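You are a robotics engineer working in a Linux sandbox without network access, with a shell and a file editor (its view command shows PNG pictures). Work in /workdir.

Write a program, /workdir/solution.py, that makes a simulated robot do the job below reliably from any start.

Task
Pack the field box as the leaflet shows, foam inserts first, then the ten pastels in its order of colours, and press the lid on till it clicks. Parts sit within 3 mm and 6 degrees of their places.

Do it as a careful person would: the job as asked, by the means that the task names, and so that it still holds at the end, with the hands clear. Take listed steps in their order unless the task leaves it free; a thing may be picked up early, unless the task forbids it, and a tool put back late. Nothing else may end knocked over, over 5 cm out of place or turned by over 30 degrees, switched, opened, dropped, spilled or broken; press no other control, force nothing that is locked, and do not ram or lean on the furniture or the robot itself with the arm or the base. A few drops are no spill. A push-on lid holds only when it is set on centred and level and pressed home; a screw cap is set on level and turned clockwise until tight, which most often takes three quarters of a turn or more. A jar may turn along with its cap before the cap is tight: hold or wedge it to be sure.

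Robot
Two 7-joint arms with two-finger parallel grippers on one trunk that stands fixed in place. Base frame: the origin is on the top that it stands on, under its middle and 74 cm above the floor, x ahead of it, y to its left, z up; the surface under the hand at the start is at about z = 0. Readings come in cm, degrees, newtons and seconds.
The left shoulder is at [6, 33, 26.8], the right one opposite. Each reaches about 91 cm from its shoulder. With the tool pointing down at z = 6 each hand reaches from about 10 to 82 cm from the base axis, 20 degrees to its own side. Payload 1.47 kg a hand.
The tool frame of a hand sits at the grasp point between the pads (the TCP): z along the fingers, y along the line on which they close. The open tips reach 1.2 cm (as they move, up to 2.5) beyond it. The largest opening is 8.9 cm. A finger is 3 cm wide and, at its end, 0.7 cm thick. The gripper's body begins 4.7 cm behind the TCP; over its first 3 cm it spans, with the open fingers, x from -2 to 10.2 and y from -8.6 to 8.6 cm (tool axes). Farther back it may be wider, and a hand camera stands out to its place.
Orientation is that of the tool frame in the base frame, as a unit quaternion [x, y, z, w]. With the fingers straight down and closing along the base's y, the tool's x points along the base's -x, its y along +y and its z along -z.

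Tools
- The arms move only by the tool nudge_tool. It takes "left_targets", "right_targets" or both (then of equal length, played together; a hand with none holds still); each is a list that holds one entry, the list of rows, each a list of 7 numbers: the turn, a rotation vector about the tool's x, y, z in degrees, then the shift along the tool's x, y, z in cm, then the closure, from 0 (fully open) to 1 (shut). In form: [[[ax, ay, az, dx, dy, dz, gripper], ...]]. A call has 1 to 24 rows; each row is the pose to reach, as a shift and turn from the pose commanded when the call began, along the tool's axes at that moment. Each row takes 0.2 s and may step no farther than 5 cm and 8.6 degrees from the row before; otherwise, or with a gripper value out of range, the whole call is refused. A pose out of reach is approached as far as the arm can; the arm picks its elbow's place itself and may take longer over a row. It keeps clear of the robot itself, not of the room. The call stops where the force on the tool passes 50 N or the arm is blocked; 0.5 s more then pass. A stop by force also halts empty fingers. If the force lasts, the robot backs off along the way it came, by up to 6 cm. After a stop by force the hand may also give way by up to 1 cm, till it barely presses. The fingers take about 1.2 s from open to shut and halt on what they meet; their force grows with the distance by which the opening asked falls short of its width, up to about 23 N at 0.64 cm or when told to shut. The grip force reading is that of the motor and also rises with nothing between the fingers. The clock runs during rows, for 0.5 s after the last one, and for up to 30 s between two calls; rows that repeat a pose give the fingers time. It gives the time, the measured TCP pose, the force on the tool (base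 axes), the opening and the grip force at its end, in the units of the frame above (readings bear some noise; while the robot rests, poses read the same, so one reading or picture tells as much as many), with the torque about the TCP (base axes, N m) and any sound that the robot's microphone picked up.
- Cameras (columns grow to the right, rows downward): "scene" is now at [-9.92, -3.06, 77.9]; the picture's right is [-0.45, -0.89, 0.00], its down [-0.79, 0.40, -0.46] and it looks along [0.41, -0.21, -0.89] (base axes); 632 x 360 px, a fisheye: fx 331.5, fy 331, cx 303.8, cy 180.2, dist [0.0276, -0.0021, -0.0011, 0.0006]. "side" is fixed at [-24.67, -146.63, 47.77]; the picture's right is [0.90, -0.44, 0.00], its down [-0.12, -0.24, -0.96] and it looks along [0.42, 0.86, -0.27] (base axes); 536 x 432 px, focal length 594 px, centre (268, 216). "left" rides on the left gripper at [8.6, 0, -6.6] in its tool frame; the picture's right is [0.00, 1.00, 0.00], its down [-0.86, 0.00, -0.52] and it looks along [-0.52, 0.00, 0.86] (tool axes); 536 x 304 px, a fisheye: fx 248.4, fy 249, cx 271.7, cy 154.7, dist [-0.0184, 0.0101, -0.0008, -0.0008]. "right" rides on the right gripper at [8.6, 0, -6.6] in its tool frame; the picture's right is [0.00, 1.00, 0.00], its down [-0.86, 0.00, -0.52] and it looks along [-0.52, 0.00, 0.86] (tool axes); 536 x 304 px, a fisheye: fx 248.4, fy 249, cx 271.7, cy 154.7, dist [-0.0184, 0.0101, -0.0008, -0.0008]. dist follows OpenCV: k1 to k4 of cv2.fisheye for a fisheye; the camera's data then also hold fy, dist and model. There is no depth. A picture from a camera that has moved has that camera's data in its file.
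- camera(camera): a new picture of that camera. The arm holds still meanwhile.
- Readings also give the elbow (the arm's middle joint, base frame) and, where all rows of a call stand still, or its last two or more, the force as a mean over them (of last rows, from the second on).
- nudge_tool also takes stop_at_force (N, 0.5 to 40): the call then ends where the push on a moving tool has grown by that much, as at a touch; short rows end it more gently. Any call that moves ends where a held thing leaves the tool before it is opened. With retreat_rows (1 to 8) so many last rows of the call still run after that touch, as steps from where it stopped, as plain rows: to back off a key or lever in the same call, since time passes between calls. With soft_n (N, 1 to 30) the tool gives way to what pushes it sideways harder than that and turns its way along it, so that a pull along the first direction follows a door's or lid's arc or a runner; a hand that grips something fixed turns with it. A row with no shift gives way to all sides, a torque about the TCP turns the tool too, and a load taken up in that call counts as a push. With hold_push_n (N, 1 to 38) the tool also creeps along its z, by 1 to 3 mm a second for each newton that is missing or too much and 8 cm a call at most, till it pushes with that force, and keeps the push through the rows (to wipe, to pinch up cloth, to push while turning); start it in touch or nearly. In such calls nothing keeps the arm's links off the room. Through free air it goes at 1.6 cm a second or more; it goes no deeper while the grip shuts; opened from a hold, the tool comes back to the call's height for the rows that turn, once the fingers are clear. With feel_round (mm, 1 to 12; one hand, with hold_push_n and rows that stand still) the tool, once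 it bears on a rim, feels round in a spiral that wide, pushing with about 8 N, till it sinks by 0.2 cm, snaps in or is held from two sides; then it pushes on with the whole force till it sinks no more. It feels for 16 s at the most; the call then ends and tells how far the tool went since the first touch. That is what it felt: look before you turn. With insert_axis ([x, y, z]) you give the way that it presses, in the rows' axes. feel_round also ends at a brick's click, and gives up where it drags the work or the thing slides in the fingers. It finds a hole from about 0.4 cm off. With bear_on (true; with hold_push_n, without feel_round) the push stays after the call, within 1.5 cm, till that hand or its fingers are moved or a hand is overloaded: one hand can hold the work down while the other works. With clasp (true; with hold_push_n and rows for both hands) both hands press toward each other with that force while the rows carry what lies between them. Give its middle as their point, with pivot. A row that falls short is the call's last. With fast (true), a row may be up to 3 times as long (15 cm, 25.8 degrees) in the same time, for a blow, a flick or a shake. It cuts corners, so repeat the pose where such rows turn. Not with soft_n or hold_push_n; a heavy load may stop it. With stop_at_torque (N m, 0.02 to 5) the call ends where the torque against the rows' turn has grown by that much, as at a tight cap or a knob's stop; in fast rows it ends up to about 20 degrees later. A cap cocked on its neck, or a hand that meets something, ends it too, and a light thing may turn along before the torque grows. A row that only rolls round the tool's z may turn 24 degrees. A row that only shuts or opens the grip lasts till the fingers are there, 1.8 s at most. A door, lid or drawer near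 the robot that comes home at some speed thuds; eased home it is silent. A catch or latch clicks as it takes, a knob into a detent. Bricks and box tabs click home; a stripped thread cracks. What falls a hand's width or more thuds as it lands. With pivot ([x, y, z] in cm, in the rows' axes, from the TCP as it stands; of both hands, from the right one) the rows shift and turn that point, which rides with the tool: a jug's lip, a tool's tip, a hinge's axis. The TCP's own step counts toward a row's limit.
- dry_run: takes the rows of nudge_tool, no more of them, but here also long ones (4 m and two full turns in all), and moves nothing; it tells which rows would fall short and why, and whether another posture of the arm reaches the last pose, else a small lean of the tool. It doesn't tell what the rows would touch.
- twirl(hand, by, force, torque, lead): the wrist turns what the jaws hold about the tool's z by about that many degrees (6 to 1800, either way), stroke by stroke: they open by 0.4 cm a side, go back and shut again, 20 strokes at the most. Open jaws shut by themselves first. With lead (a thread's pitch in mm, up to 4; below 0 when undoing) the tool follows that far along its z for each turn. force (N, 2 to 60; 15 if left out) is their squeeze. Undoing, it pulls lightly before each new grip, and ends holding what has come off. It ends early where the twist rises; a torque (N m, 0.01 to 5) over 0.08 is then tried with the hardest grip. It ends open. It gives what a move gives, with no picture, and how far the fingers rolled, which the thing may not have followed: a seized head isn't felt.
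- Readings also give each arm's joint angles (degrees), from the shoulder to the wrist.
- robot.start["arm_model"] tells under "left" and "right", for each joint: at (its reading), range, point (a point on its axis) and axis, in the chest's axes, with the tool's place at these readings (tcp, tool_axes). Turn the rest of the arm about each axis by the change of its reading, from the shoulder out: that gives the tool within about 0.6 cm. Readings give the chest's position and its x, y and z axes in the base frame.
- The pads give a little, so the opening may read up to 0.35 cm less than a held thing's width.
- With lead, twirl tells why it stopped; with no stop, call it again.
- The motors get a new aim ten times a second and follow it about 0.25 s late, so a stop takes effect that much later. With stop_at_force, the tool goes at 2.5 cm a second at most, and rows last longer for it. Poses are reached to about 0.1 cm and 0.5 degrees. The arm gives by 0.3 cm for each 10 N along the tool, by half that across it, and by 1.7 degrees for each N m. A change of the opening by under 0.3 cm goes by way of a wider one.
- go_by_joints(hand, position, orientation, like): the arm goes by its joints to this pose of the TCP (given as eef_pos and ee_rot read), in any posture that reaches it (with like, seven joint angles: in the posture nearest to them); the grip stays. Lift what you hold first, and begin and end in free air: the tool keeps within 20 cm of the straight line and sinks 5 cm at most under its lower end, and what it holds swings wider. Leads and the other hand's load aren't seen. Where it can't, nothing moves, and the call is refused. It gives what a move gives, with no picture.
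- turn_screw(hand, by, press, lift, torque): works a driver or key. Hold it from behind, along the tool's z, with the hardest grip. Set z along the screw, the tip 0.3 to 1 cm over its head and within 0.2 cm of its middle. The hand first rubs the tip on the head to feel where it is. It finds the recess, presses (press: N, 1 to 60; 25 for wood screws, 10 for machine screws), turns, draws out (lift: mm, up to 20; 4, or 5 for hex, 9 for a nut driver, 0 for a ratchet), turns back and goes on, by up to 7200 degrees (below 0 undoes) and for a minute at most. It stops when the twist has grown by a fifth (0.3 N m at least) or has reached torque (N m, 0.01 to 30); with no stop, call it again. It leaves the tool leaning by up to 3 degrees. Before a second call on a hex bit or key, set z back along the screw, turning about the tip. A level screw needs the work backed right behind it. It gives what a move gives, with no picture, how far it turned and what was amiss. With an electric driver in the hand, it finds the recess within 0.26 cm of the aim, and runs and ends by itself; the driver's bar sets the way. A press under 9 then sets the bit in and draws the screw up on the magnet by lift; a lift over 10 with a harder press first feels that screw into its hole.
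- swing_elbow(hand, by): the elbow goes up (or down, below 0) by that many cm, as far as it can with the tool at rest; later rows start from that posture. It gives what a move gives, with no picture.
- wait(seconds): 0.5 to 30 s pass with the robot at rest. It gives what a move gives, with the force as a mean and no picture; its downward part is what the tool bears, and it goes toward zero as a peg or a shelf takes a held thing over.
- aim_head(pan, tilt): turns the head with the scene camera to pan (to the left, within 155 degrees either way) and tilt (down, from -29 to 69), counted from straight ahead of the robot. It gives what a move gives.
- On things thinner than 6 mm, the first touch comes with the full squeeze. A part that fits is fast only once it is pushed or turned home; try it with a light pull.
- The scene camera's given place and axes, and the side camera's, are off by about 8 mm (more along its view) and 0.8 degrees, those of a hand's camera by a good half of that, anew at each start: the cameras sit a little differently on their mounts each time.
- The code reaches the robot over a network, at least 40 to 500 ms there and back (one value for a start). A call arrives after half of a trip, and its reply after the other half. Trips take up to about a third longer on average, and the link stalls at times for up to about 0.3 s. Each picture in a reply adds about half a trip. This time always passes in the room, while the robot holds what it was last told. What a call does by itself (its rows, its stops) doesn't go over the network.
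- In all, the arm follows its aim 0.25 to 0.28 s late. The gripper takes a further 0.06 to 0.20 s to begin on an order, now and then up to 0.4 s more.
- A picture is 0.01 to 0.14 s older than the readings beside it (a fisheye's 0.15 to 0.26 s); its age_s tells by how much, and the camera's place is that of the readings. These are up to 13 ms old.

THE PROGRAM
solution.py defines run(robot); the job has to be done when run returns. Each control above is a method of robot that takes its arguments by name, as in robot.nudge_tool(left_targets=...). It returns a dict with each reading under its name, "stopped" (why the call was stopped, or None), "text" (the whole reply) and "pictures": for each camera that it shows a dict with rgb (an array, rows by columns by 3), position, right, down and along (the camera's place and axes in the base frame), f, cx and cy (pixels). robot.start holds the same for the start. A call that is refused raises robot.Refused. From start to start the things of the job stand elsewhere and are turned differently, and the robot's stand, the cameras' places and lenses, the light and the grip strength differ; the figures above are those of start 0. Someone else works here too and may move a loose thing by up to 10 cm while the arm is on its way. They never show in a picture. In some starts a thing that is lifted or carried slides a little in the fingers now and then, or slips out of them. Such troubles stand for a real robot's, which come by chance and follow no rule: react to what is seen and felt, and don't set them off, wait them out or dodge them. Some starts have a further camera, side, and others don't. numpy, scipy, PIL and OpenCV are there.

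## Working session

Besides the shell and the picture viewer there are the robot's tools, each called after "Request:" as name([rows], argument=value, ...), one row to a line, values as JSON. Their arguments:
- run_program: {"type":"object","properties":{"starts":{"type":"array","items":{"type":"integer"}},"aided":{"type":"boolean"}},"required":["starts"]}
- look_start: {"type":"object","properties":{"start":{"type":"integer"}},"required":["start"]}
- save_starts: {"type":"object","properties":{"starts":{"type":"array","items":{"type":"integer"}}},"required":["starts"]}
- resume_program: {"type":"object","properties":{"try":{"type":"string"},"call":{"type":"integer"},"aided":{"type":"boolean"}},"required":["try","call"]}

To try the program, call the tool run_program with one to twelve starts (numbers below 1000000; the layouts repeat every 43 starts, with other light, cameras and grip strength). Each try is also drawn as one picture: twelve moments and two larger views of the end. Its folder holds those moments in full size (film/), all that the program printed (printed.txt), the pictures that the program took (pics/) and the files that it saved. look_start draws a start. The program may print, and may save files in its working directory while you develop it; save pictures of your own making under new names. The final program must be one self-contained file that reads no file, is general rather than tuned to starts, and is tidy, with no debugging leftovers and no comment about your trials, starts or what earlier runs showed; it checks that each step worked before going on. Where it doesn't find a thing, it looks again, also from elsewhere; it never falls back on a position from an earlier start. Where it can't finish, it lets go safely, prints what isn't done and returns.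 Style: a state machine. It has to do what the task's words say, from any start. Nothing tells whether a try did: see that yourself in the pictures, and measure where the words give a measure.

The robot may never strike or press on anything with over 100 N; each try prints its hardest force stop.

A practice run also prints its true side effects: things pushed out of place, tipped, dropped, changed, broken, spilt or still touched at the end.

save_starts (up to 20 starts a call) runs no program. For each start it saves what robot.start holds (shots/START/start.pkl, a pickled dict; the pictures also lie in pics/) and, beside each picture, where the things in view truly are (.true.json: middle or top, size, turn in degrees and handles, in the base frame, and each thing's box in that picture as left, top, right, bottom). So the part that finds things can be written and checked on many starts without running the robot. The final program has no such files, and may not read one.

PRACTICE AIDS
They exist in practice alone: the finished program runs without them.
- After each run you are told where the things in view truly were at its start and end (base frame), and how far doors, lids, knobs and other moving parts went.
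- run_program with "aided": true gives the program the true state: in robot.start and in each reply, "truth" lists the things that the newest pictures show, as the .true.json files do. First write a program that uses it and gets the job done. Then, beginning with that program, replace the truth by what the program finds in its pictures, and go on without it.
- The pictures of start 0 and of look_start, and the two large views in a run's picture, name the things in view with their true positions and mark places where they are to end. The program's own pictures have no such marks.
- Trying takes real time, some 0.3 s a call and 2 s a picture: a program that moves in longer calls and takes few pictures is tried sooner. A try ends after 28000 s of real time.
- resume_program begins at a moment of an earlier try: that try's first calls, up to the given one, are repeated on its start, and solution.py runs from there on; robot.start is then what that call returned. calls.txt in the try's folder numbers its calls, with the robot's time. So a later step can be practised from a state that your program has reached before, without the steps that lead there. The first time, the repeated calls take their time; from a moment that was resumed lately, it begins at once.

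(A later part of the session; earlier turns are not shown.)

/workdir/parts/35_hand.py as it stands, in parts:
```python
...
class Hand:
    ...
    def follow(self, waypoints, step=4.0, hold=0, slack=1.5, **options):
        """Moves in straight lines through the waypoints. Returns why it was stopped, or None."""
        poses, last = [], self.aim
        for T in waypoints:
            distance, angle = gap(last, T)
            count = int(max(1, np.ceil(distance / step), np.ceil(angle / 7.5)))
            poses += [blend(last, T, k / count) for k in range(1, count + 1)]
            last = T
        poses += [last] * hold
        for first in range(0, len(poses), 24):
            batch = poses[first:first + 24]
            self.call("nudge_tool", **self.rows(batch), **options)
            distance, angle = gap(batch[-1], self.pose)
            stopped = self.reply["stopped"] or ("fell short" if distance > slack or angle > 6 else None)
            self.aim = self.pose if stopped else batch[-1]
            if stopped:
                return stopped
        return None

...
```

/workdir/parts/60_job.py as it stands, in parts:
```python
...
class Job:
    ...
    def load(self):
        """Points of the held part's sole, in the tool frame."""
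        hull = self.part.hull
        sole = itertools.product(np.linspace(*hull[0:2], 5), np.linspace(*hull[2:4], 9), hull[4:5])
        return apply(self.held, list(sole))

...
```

```bash
cd /workdir; for r in runs/018_*; do echo "$r looks $(grep -c camera $r/calls.txt) joints $(grep -c go_by $r/calls.txt) dry $(grep -c dry_run $r/calls.txt)"; done; cat runs/018_start110/pics/$(ls runs/018_start110/pics | grep right.json | sed -n 20p) | head -c 900; ls runs/018_start110/pics | head -12
cat > sheet2.py <<'EOF'
import sys, glob, cv2, numpy as np
run = sys.argv[1]; a = int(sys.argv[2]) if len(sys.argv) > 2 else 11; b = int(sys.argv[3]) if len(sys.argv) > 3 else 999
fs = sorted(glob.glob(f'/workdir/runs/{run}/pics/*_right.png'))[a:b]
ims = []
for i, f in enumerate(fs):
    im = cv2.resize(cv2.imread(f)[20:, 118:418], (176, 166), interpolation=cv2.INTER_AREA)
    cv2.putText(im, str(i + a), (2, 14), 0, 0.5, (0, 255, 255), 1); ims.append(im)
while len(ims) % 9: ims.append(np.zeros_like(ims[0]))
cv2.imwrite('/workdir/v/m.png', np.vstack([np.hstack(ims[i:i + 9]) for i in range(0, len(ims), 9)]))
EOF
python3 sheet2.py 018_start110
```

```text
runs/018_start107 looks 51 joints 0 dry 13
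runs/018_start108 looks 50 joints 1 dry 13
runs/018_start109 looks 57 joints 0 dry 18
runs/018_start110 looks 63 joints 1 dry 20
runs/018_start114 looks 51 joints 1 dry 13
runs/018_start115 looks 61 joints 0 dry 17
runs/018_start116 looks 51 joints 1 dry 14
runs/018_start117 looks 56 joints 0 dry 16
runs/018_start118 looks 53 joints 0 dry 15
runs/018_start120 looks 53 joints 0 dry 15
runs/018_start121 looks 59 joints 0 dry 17
runs/018_start122 looks 50 joints 2 dry 13
{"position": [54.81, -18.06, 14.38], "right": [-0.0004, -1.0, 0.0036], "down": [-0.8537, 0.0022, 0.5207], "along": [-0.5207, -0.0029, -0.8537], "f": 248.4, "cx": 271.7, "cy": 154.7, "fy": 249.0, "dist": [-0.0184, 0.0101, -0.0008, -0.0008], "model": "fisheye", "age_s": 0.239}000_left.json
000_left.png
000_right.json
000_right.png
000_scene.json
000_scene.png
000_side.json
000_side.png
007_right.json
007_right.png
012_right.json
012_right.png
```

View /workdir/v/m.png

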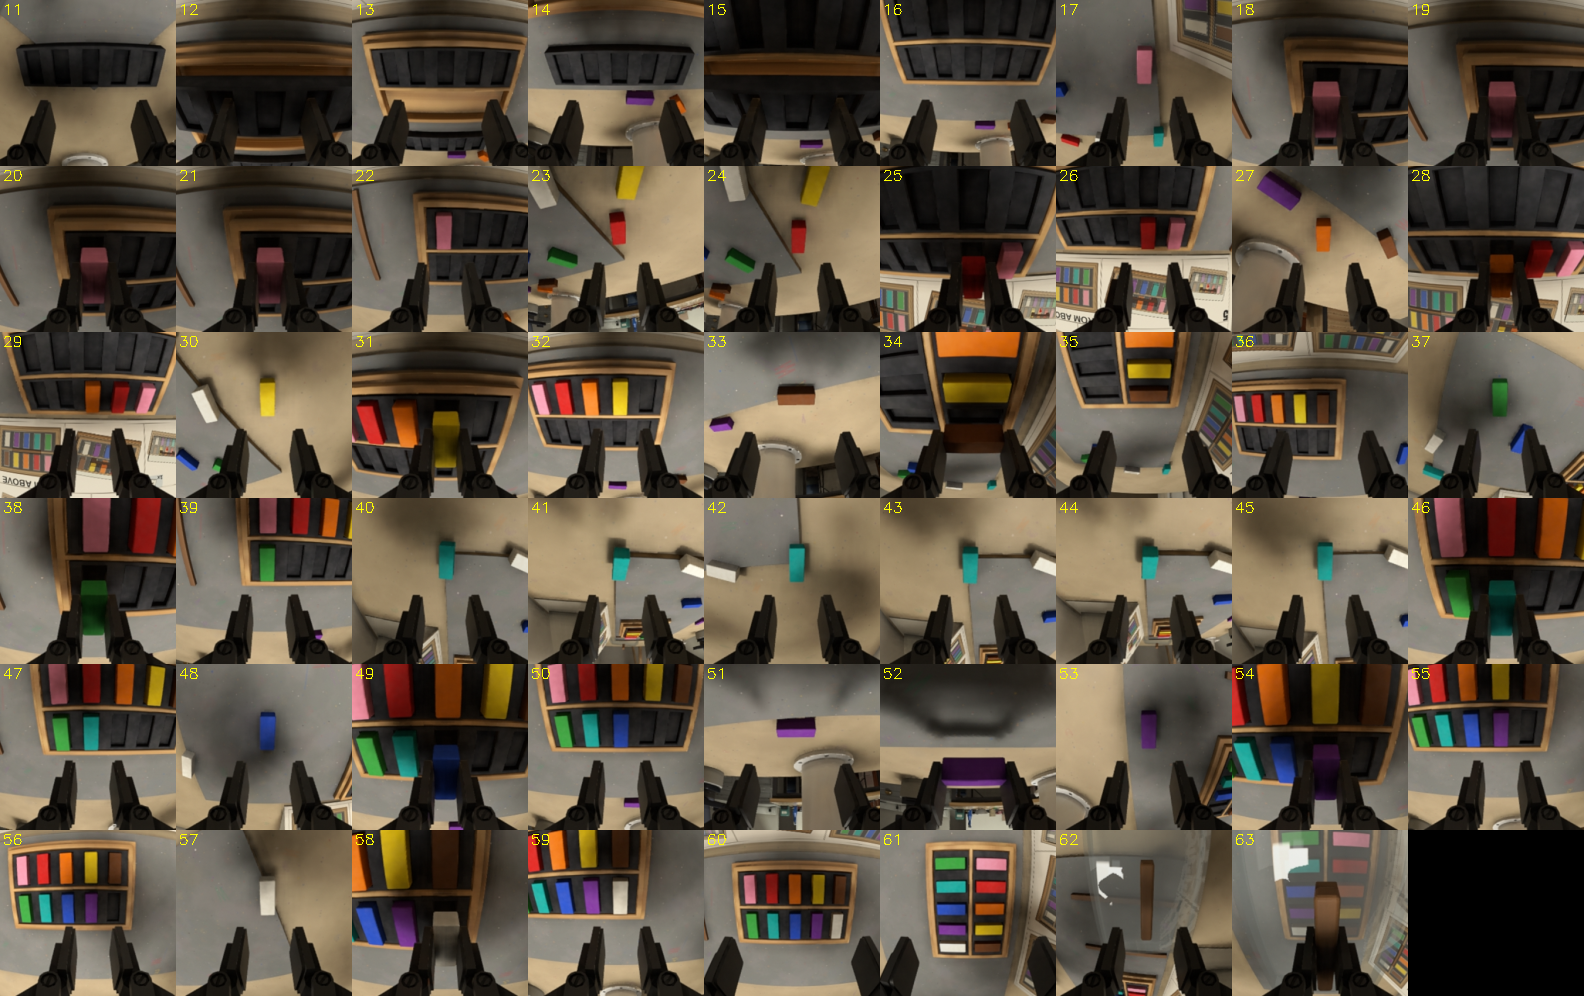

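```bash
cd /workdir; for r in 109 115 117 121; do python3 sheet2.py 018_start$r; cp v/m.png v/s$r.png; done
```

```text
(no output)
```

View /workdir/v/s115.png

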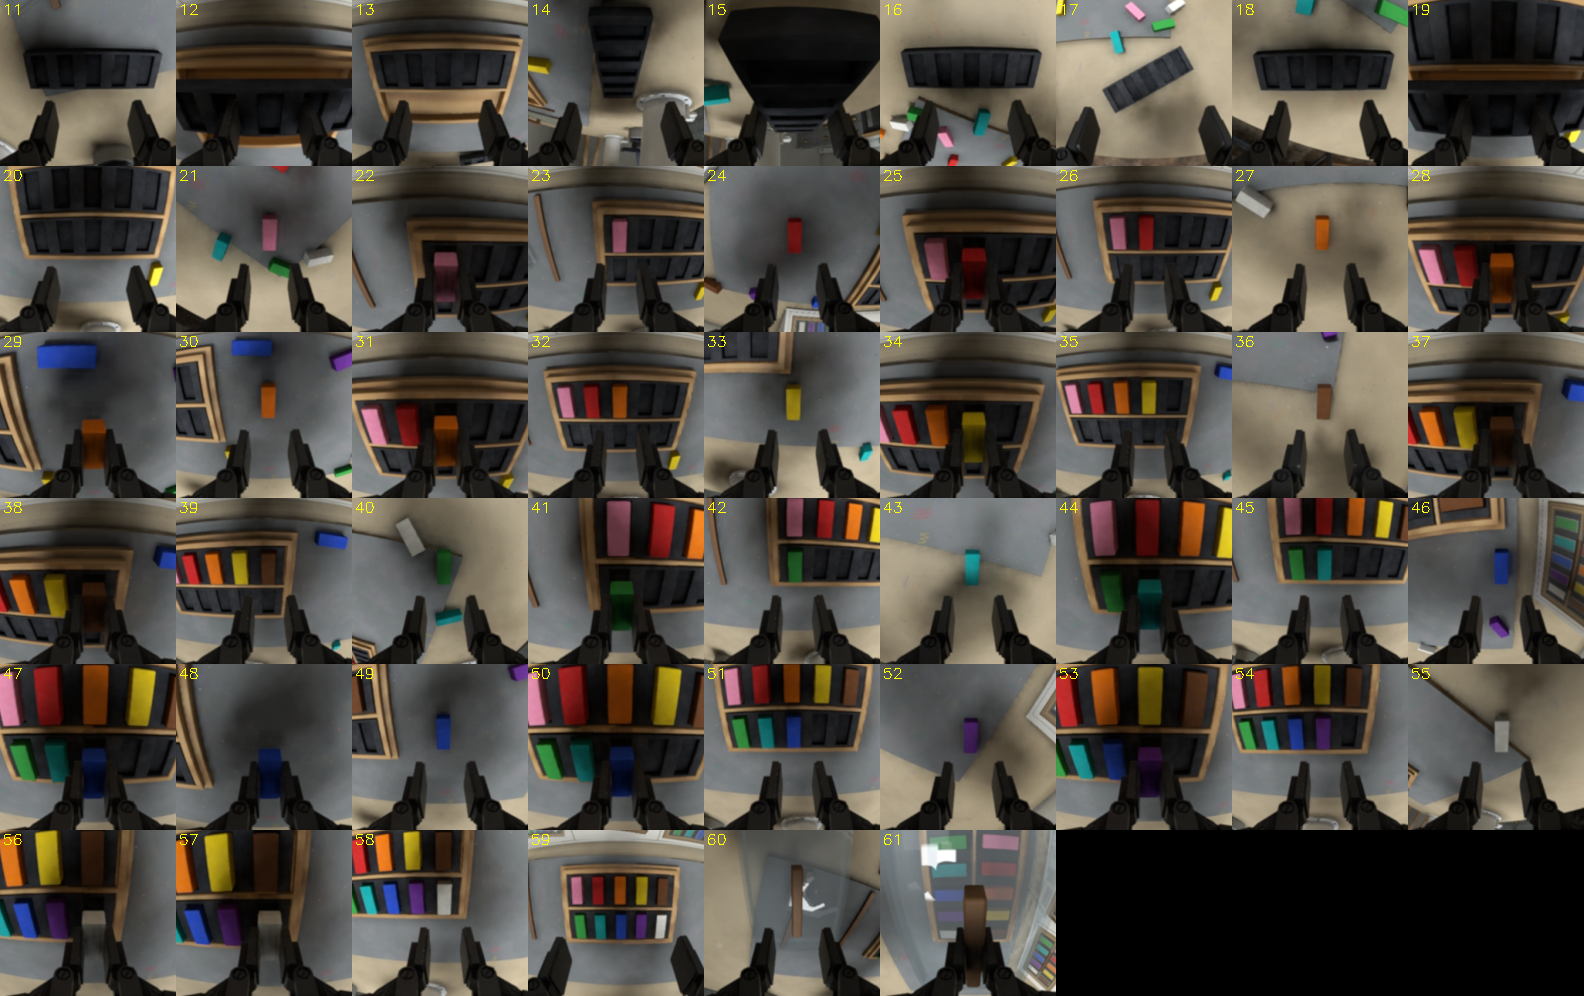

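View /workdir/v/s121.png

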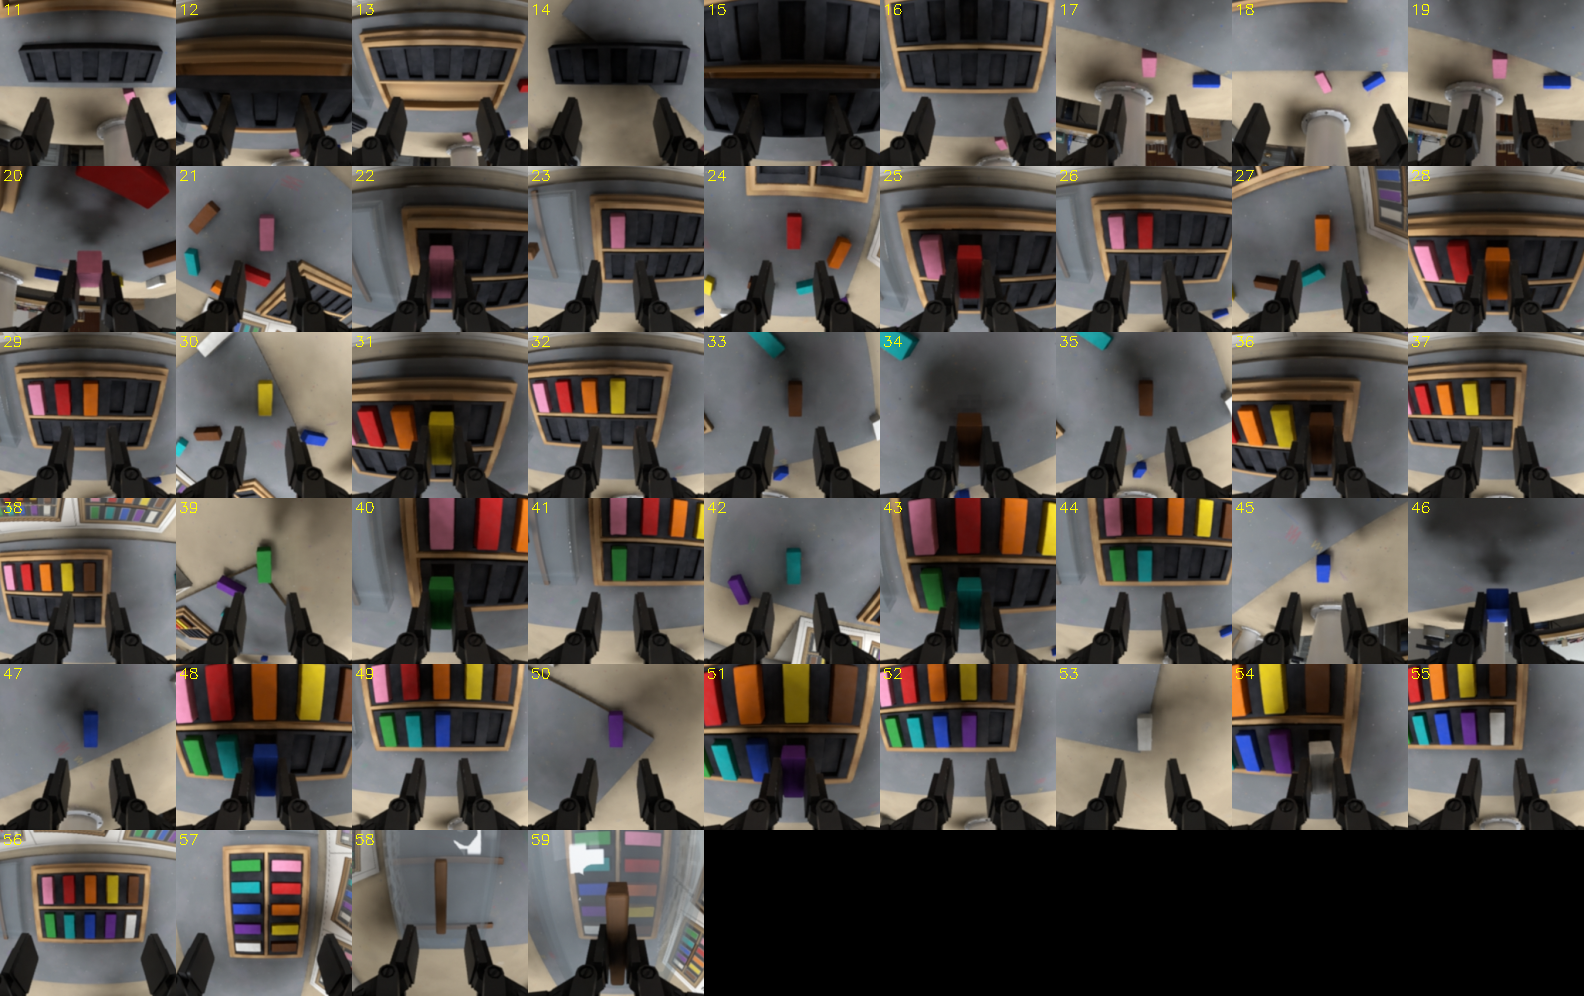

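```bash
cd /workdir; for r in 118 120; do python3 sheet2.py 018_start$r; cp v/m.png v/s$r.png; done; python3 - <<'EOF'
import cv2, numpy as np
for n, rs in (('a', (109, 117)), ('b', (118, 120))):
    cv2.imwrite(f'/workdir/v/{n}.png', cv2.resize(np.vstack([cv2.imread(f'/workdir/v/s{r}.png') for r in rs]), None, fx=0.75, fy=0.75, interpolation=cv2.INTER_AREA))
EOF
```

```text
(no output)
```

View /workdir/v/a.png

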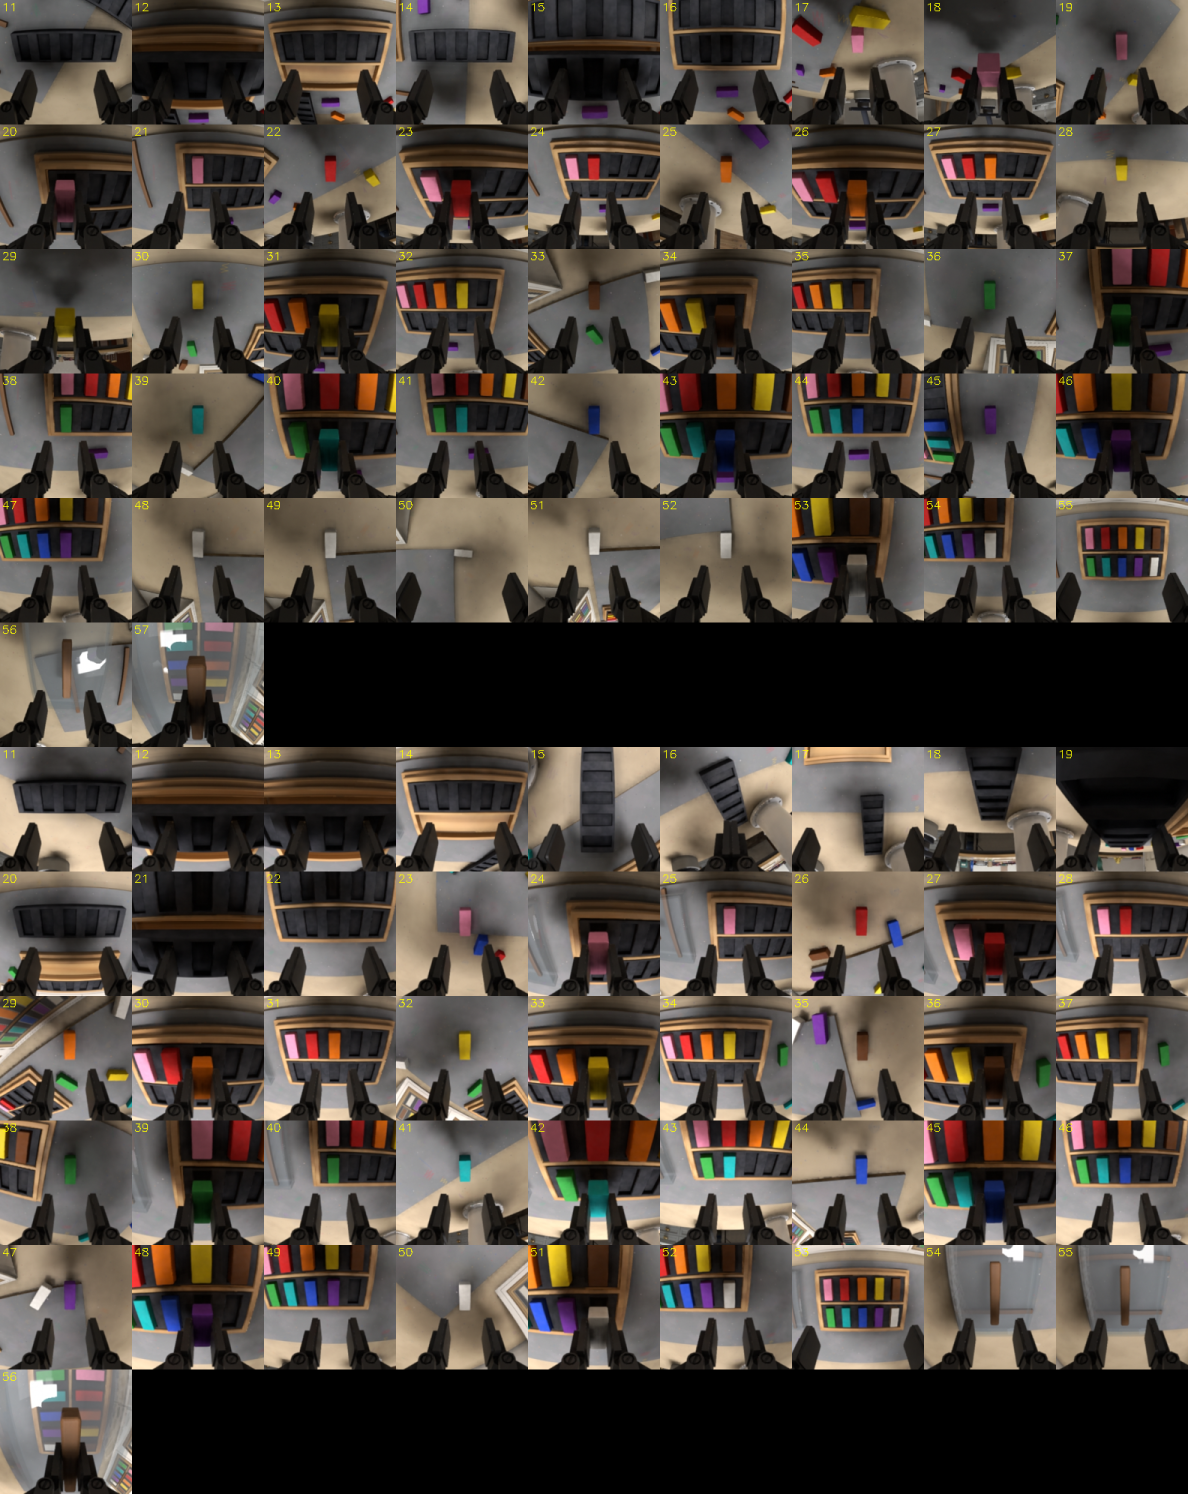

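View /workdir/v/b.png

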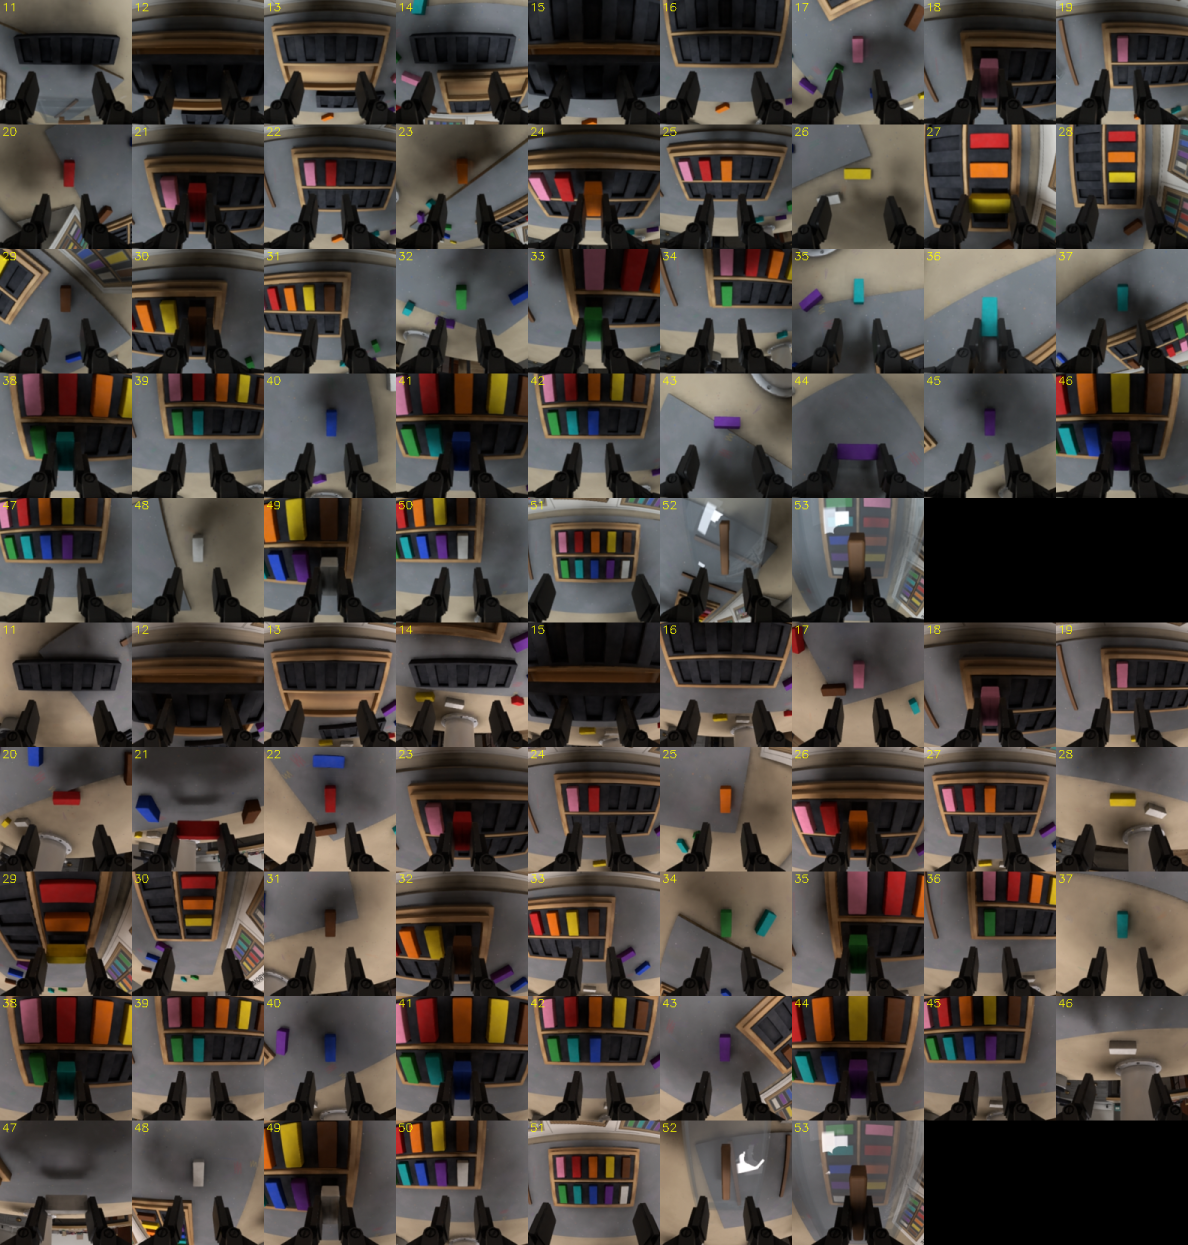

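```bash
cd /workdir; python3 - <<'EOF'
import glob, cv2, numpy as np, json
fs = sorted(glob.glob('/workdir/runs/018_start117/pics/*_right.png'))
for f in fs[15:20]:
    j = json.load(open(f[:-3] + 'json')); print(f[-13:], j['position'], j['along'])
cv2.imwrite('/workdir/v/m.png', np.vstack([np.hstack([cv2.imread(f) for f in fs[15:17]]), np.hstack([cv2.imread(f) for f in fs[17:19]])]))
EOF
awk '/camera/{c++} c>=14 && c<=17' runs/018_start117/calls.txt | tr '\n' ';' | sed 's/nudge_tool/n/g'
```

```text
099_right.png [19.57, -21.3, 20.91] [0.1069, -0.0053, -0.9942]
110_right.png [34.47, -18.18, 18.75] [-0.702, -0.1334, -0.6996]
116_right.png [31.76, -18.44, 28.9] [-0.2648, -0.0046, -0.9643]
120_right.png [32.75, -20.67, 13.14] [-0.8386, -0.066, -0.5407]
128_right.png [27.78, -3.05, 7.83] [-0.0003, -0.8786, -0.4776]
76 152.9 s camera;77 159.3 s n;78 161.3 s n;79 161.4 s dry_run;80 162.4 s wait;81 162.5 s camera;82 165.8 s n;83 168.4 s n;84 170.6 s n;85 172.2 s n;86 179.3 s n;87 183.1 s n;88 184.2 s wait;89 185.3 s wait;90 185.4 s camera;91 186.4 s n;92 188.6 s n;93 192.2 s n;94 193.3 s wait;95 193.4 s camera;96 197.8 s n;97 197.9 s dry_run;98 199.0 s wait;
```

View /workdir/v/m.png

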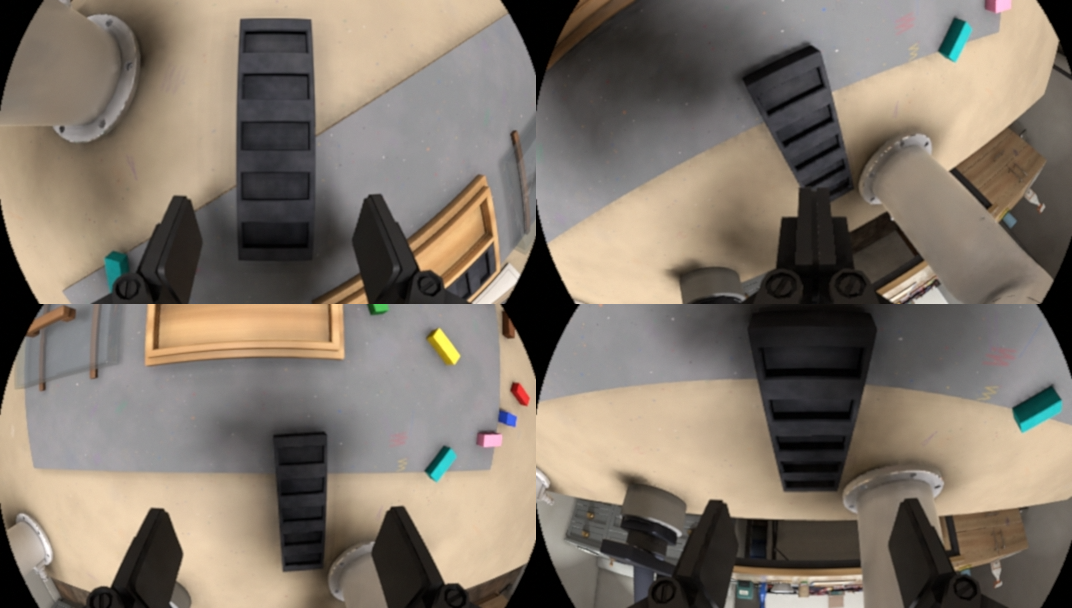

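```bash
cd /workdir; cat > solution.py <<'EOF'
def run(robot):
    print({k: v for k, v in robot.start.items() if k in ("time_s", "stopped", "heard", "right_eef_pos", "right_ee_rot", "right_force", "right_moment", "right_grip_width")})
EOF
```

```text
(no output)
```

Request:
resume_program(try="018_start117", call=87)

```text
start 117: the program ran to its end; ended at 183 s after 0 calls; force stops 0; side effects: none; picture: runs/019_start117/film.png
truly, at the start (base frame, cm): foam insert middle [24.3, 7.6, 1.8], turned -62.0 degrees; foam insert middle [20.6, -20.9, 1.7], turned 148.0 degrees; green block pastel middle [43.4, -29.8, 1.9], turned 105.0 degrees; teal block pastel middle [23.7, -40.3, 1.9], turned -129.0 degrees; blue block pastel middle [30.7, -55.3, 1.4], turned -5.0 degrees; purple block pastel middle [50.9, -50.7, 1.9], turned 81.0 degrees; white block pastel middle [51.6, -45.8, 1.9], turned -136.0 degrees; pink block pastel middle [27.3, -50.1, 1.9], turned -176.0 degrees; red block pastel middle [35.2, -59.6, 0.9], turned 155.0 degrees; orange block pastel middle [50.1, -35.0, 1.9], turned 56.0 degrees; yellow block pastel middle [38.6, -39.5, 1.9], turned -40.0 degrees; brown block pastel middle [46.5, -56.4, 0.9], turned 82.0 degrees; acrylic lid middle [43.3, 10.5, 4.5], turned -90.0 degrees; field box middle [42.8, -15.0, 2.1], turned -90.0 degrees; packing work board middle [37.3, -15.0, 0.9], turned -90.0 degrees; leaflet middle [64.6, -20.7, 13.3], turned -90.0 degrees
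truly, at the end (base frame, cm): foam insert middle [46.0, -15.0, 2.4], turned -89.0 degrees; foam insert middle [18.0, -21.6, 1.5], turned -1.0 degrees; green block pastel middle [43.4, -29.8, 1.9], turned 105.0 degrees; teal block pastel middle [23.7, -40.3, 1.9], turned -129.0 degrees; blue block pastel middle [30.7, -55.3, 1.4], turned -5.0 degrees; purple block pastel middle [50.9, -50.7, 1.9], turned 81.0 degrees; white block pastel middle [51.6, -45.8, 1.9], turned -136.0 degrees; pink block pastel middle [27.3, -50.1, 1.9], turned -176.0 degrees; red block pastel middle [35.2, -59.6, 0.9], turned 155.0 degrees; orange block pastel middle [50.1, -35.0, 1.9], turned 56.0 degrees; yellow block pastel middle [38.6, -39.5, 1.9], turned -40.0 degrees; brown block pastel middle [46.5, -56.4, 0.9], turned 82.0 degrees; acrylic lid middle [43.3, 10.5, 4.5], turned -90.0 degrees; packing work board middle [37.3, -15.0, 0.9], turned -90.0 degrees; field box middle [42.8, -15.0, 2.1], turned -90.0 degrees; leaflet middle [64.6, -20.7, 13.3], turned -90.0 degrees
{'stopped': 'stopped in row 17 (right hand): the held thing left the tool; the commanded pose is now the measured one', 'time_s': 182.8, 'right_eef_pos': [24.8, -17.96, 13.98], 'right_ee_rot': [0.962, -0.161, -0.095, 0.198], 'right_force': [0.6, 0.5, 0.9], 'right_moment': [-0.02, 0.02, 0.02], 'right_grip_width': 0.0}
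```

```bash
cd /workdir; cp final_v1.py solution.py; md5sum solution.py; cat > meas.py <<'EOF'
import sys, numpy as np
# per line: start | two inserts | green teal blue purple white pink red orange yellow brown | lid | box x y yaw
PL = [(-3.2, y) for y in (7.2, 3.6, 0, -3.6, -7.2)] + [(3.2, y) for y in (7.2, 3.6, 0, -3.6, -7.2)]
for line in sys.stdin:
    v = [float(x) for x in line.split()]
    p = np.array(v[1:-1]).reshape(-1, 2); a = np.radians(v[-1] + 90)
    q = (p[:-1] - p[-1]) @ np.array([[np.cos(a), -np.sin(a)], [np.sin(a), np.cos(a)]])
    want = np.array([(3.2 * np.sign(q[0, 0]), 0), (-3.2 * np.sign(q[0, 0]), 0)] + PL + [(0, 0)])
    print(int(v[0]), 'worst offset mm', round(10 * np.linalg.norm(q - want, axis=1).max(), 1))
EOF
python3 meas.py <<'EOF'
107 39.6 -20 46.1 -19.9 39.5 -12.8 39.6 -16.3 39.7 -19.9 39.7 -23.6 39.7 -27.2 46.1 -12.7 46.1 -16.3 46.2 -19.9 46.2 -23.4 46.2 -27.1 42.9 -19.9 42.9 -19.9 -90
108 46 -24.9 39.5 -25 39.4 -17.8 39.4 -21.4 39.5 -25 39.4 -28.6 39.4 -32.1 46 -17.7 46 -21.3 46 -25 46 -28.5 46 -32.2 42.7 -25 42.7 -25 -90
109 46.1 -25 39.6 -24.9 39.6 -17.7 39.6 -21.3 39.6 -24.9 39.6 -28.5 39.6 -32.2 46.2 -17.8 46.1 -21.4 46.2 -25 46.1 -28.6 46.1 -32.2 42.9 -25 42.9 -25 -90
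110 46.1 -25.2 39.8 -25.2 39.8 -17.9 39.9 -21.6 39.8 -25.2 39.9 -28.8 39.8 -32.4 46.1 -18 46.1 -21.6 46.1 -25.1 46.1 -28.8 46.1 -32.3 43 -25.1 43 -25.1 -90
114 39.9 -25 46.4 -24.9 39.9 -17.8 40 -21.4 39.9 -24.9 39.8 -28.6 39.9 -32.2 46.4 -17.7 46.3 -21.3 46.3 -24.9 46.4 -28.5 46.4 -32.1 43.1 -25 43.1 -25 -90
115 46.4 -30 40 -30.2 39.8 -23 39.9 -26.7 40 -30.3 40.1 -33.8 40.1 -37.5 46.3 -22.7 46.4 -26.3 46.5 -30 46.5 -33.5 46.4 -37.2 43.2 -30.1 43.2 -30.1 -89
116 41.2 -15.2 34.8 -15 34.9 -7.7 34.8 -11.3 34.9 -15 34.8 -18.7 34.8 -22.2 41.2 -7.9 41.2 -11.6 41.1 -15.1 41.1 -18.8 41.2 -22.4 38 -15.1 38 -15.1 -90
117 46 -14.9 39.7 -15 39.6 -7.8 39.7 -11.4 39.7 -15 39.8 -18.6 39.7 -22.2 46 -7.7 46 -11.2 46 -14.8 46.1 -18.4 46 -22.1 42.8 -14.9 42.8 -14.9 -90
118 46.2 -14.9 39.8 -14.9 39.7 -7.7 39.9 -11.2 39.8 -14.8 39.8 -18.5 39.8 -22.1 46.2 -7.7 46.2 -11.4 46.2 -15 46.3 -18.6 46.2 -22.1 42.9 -15 42.9 -15 -90
120 46.3 -25 39.8 -25 39.9 -17.7 39.9 -21.3 39.9 -24.9 39.8 -28.6 39.8 -32.2 46.4 -17.7 46.4 -21.3 46.3 -24.9 46.4 -28.5 46.3 -32.2 43 -25 43 -25 -90
121 39.6 -24.9 46.1 -25 39.7 -17.8 39.6 -21.3 39.7 -24.9 39.7 -28.5 39.6 -32.1 46.1 -17.8 46.1 -21.4 46.1 -25 46.2 -28.6 46.2 -32.2 42.9 -25 42.9 -25 -90
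122 46.1 -24.9 39.7 -24.9 39.6 -17.7 39.6 -21.3 39.7 -24.9 39.6 -28.4 39.7 -32.1 46.2 -17.7 46.2 -21.3 46.2 -24.9 46.2 -28.5 46.2 -32.1 42.9 -25 42.9 -25 -90
EOF
python3 - <<'EOF'
import json, glob
for s, c in ((21, 'orange'), (23, 'pink')):
    print(s, {(t['name'], t['tilt']) for f in glob.glob(f'/workdir/shots/{s}/pics/*.true.json') for t in (lambda d: d if isinstance(d, list) else d.get('things', d))(json.load(open(f))) if c in t['name']})
EOF
```

```text
0e728bfa223ef9541361886a564c9c89  solution.py
107 worst offset mm 2.2
108 worst offset mm 1.4
109 worst offset mm 1.4
110 worst offset mm 1.4
114 worst offset mm 1.4
115 worst offset mm 1.6
116 worst offset mm 2.2
117 worst offset mm 2.2
118 worst offset mm 2.8
120 worst offset mm 2.2
121 worst offset mm 1.4
122 worst offset mm 2.2
21 {('orange block pastel', 90)}
23 {('pink block pastel', 90)}
```

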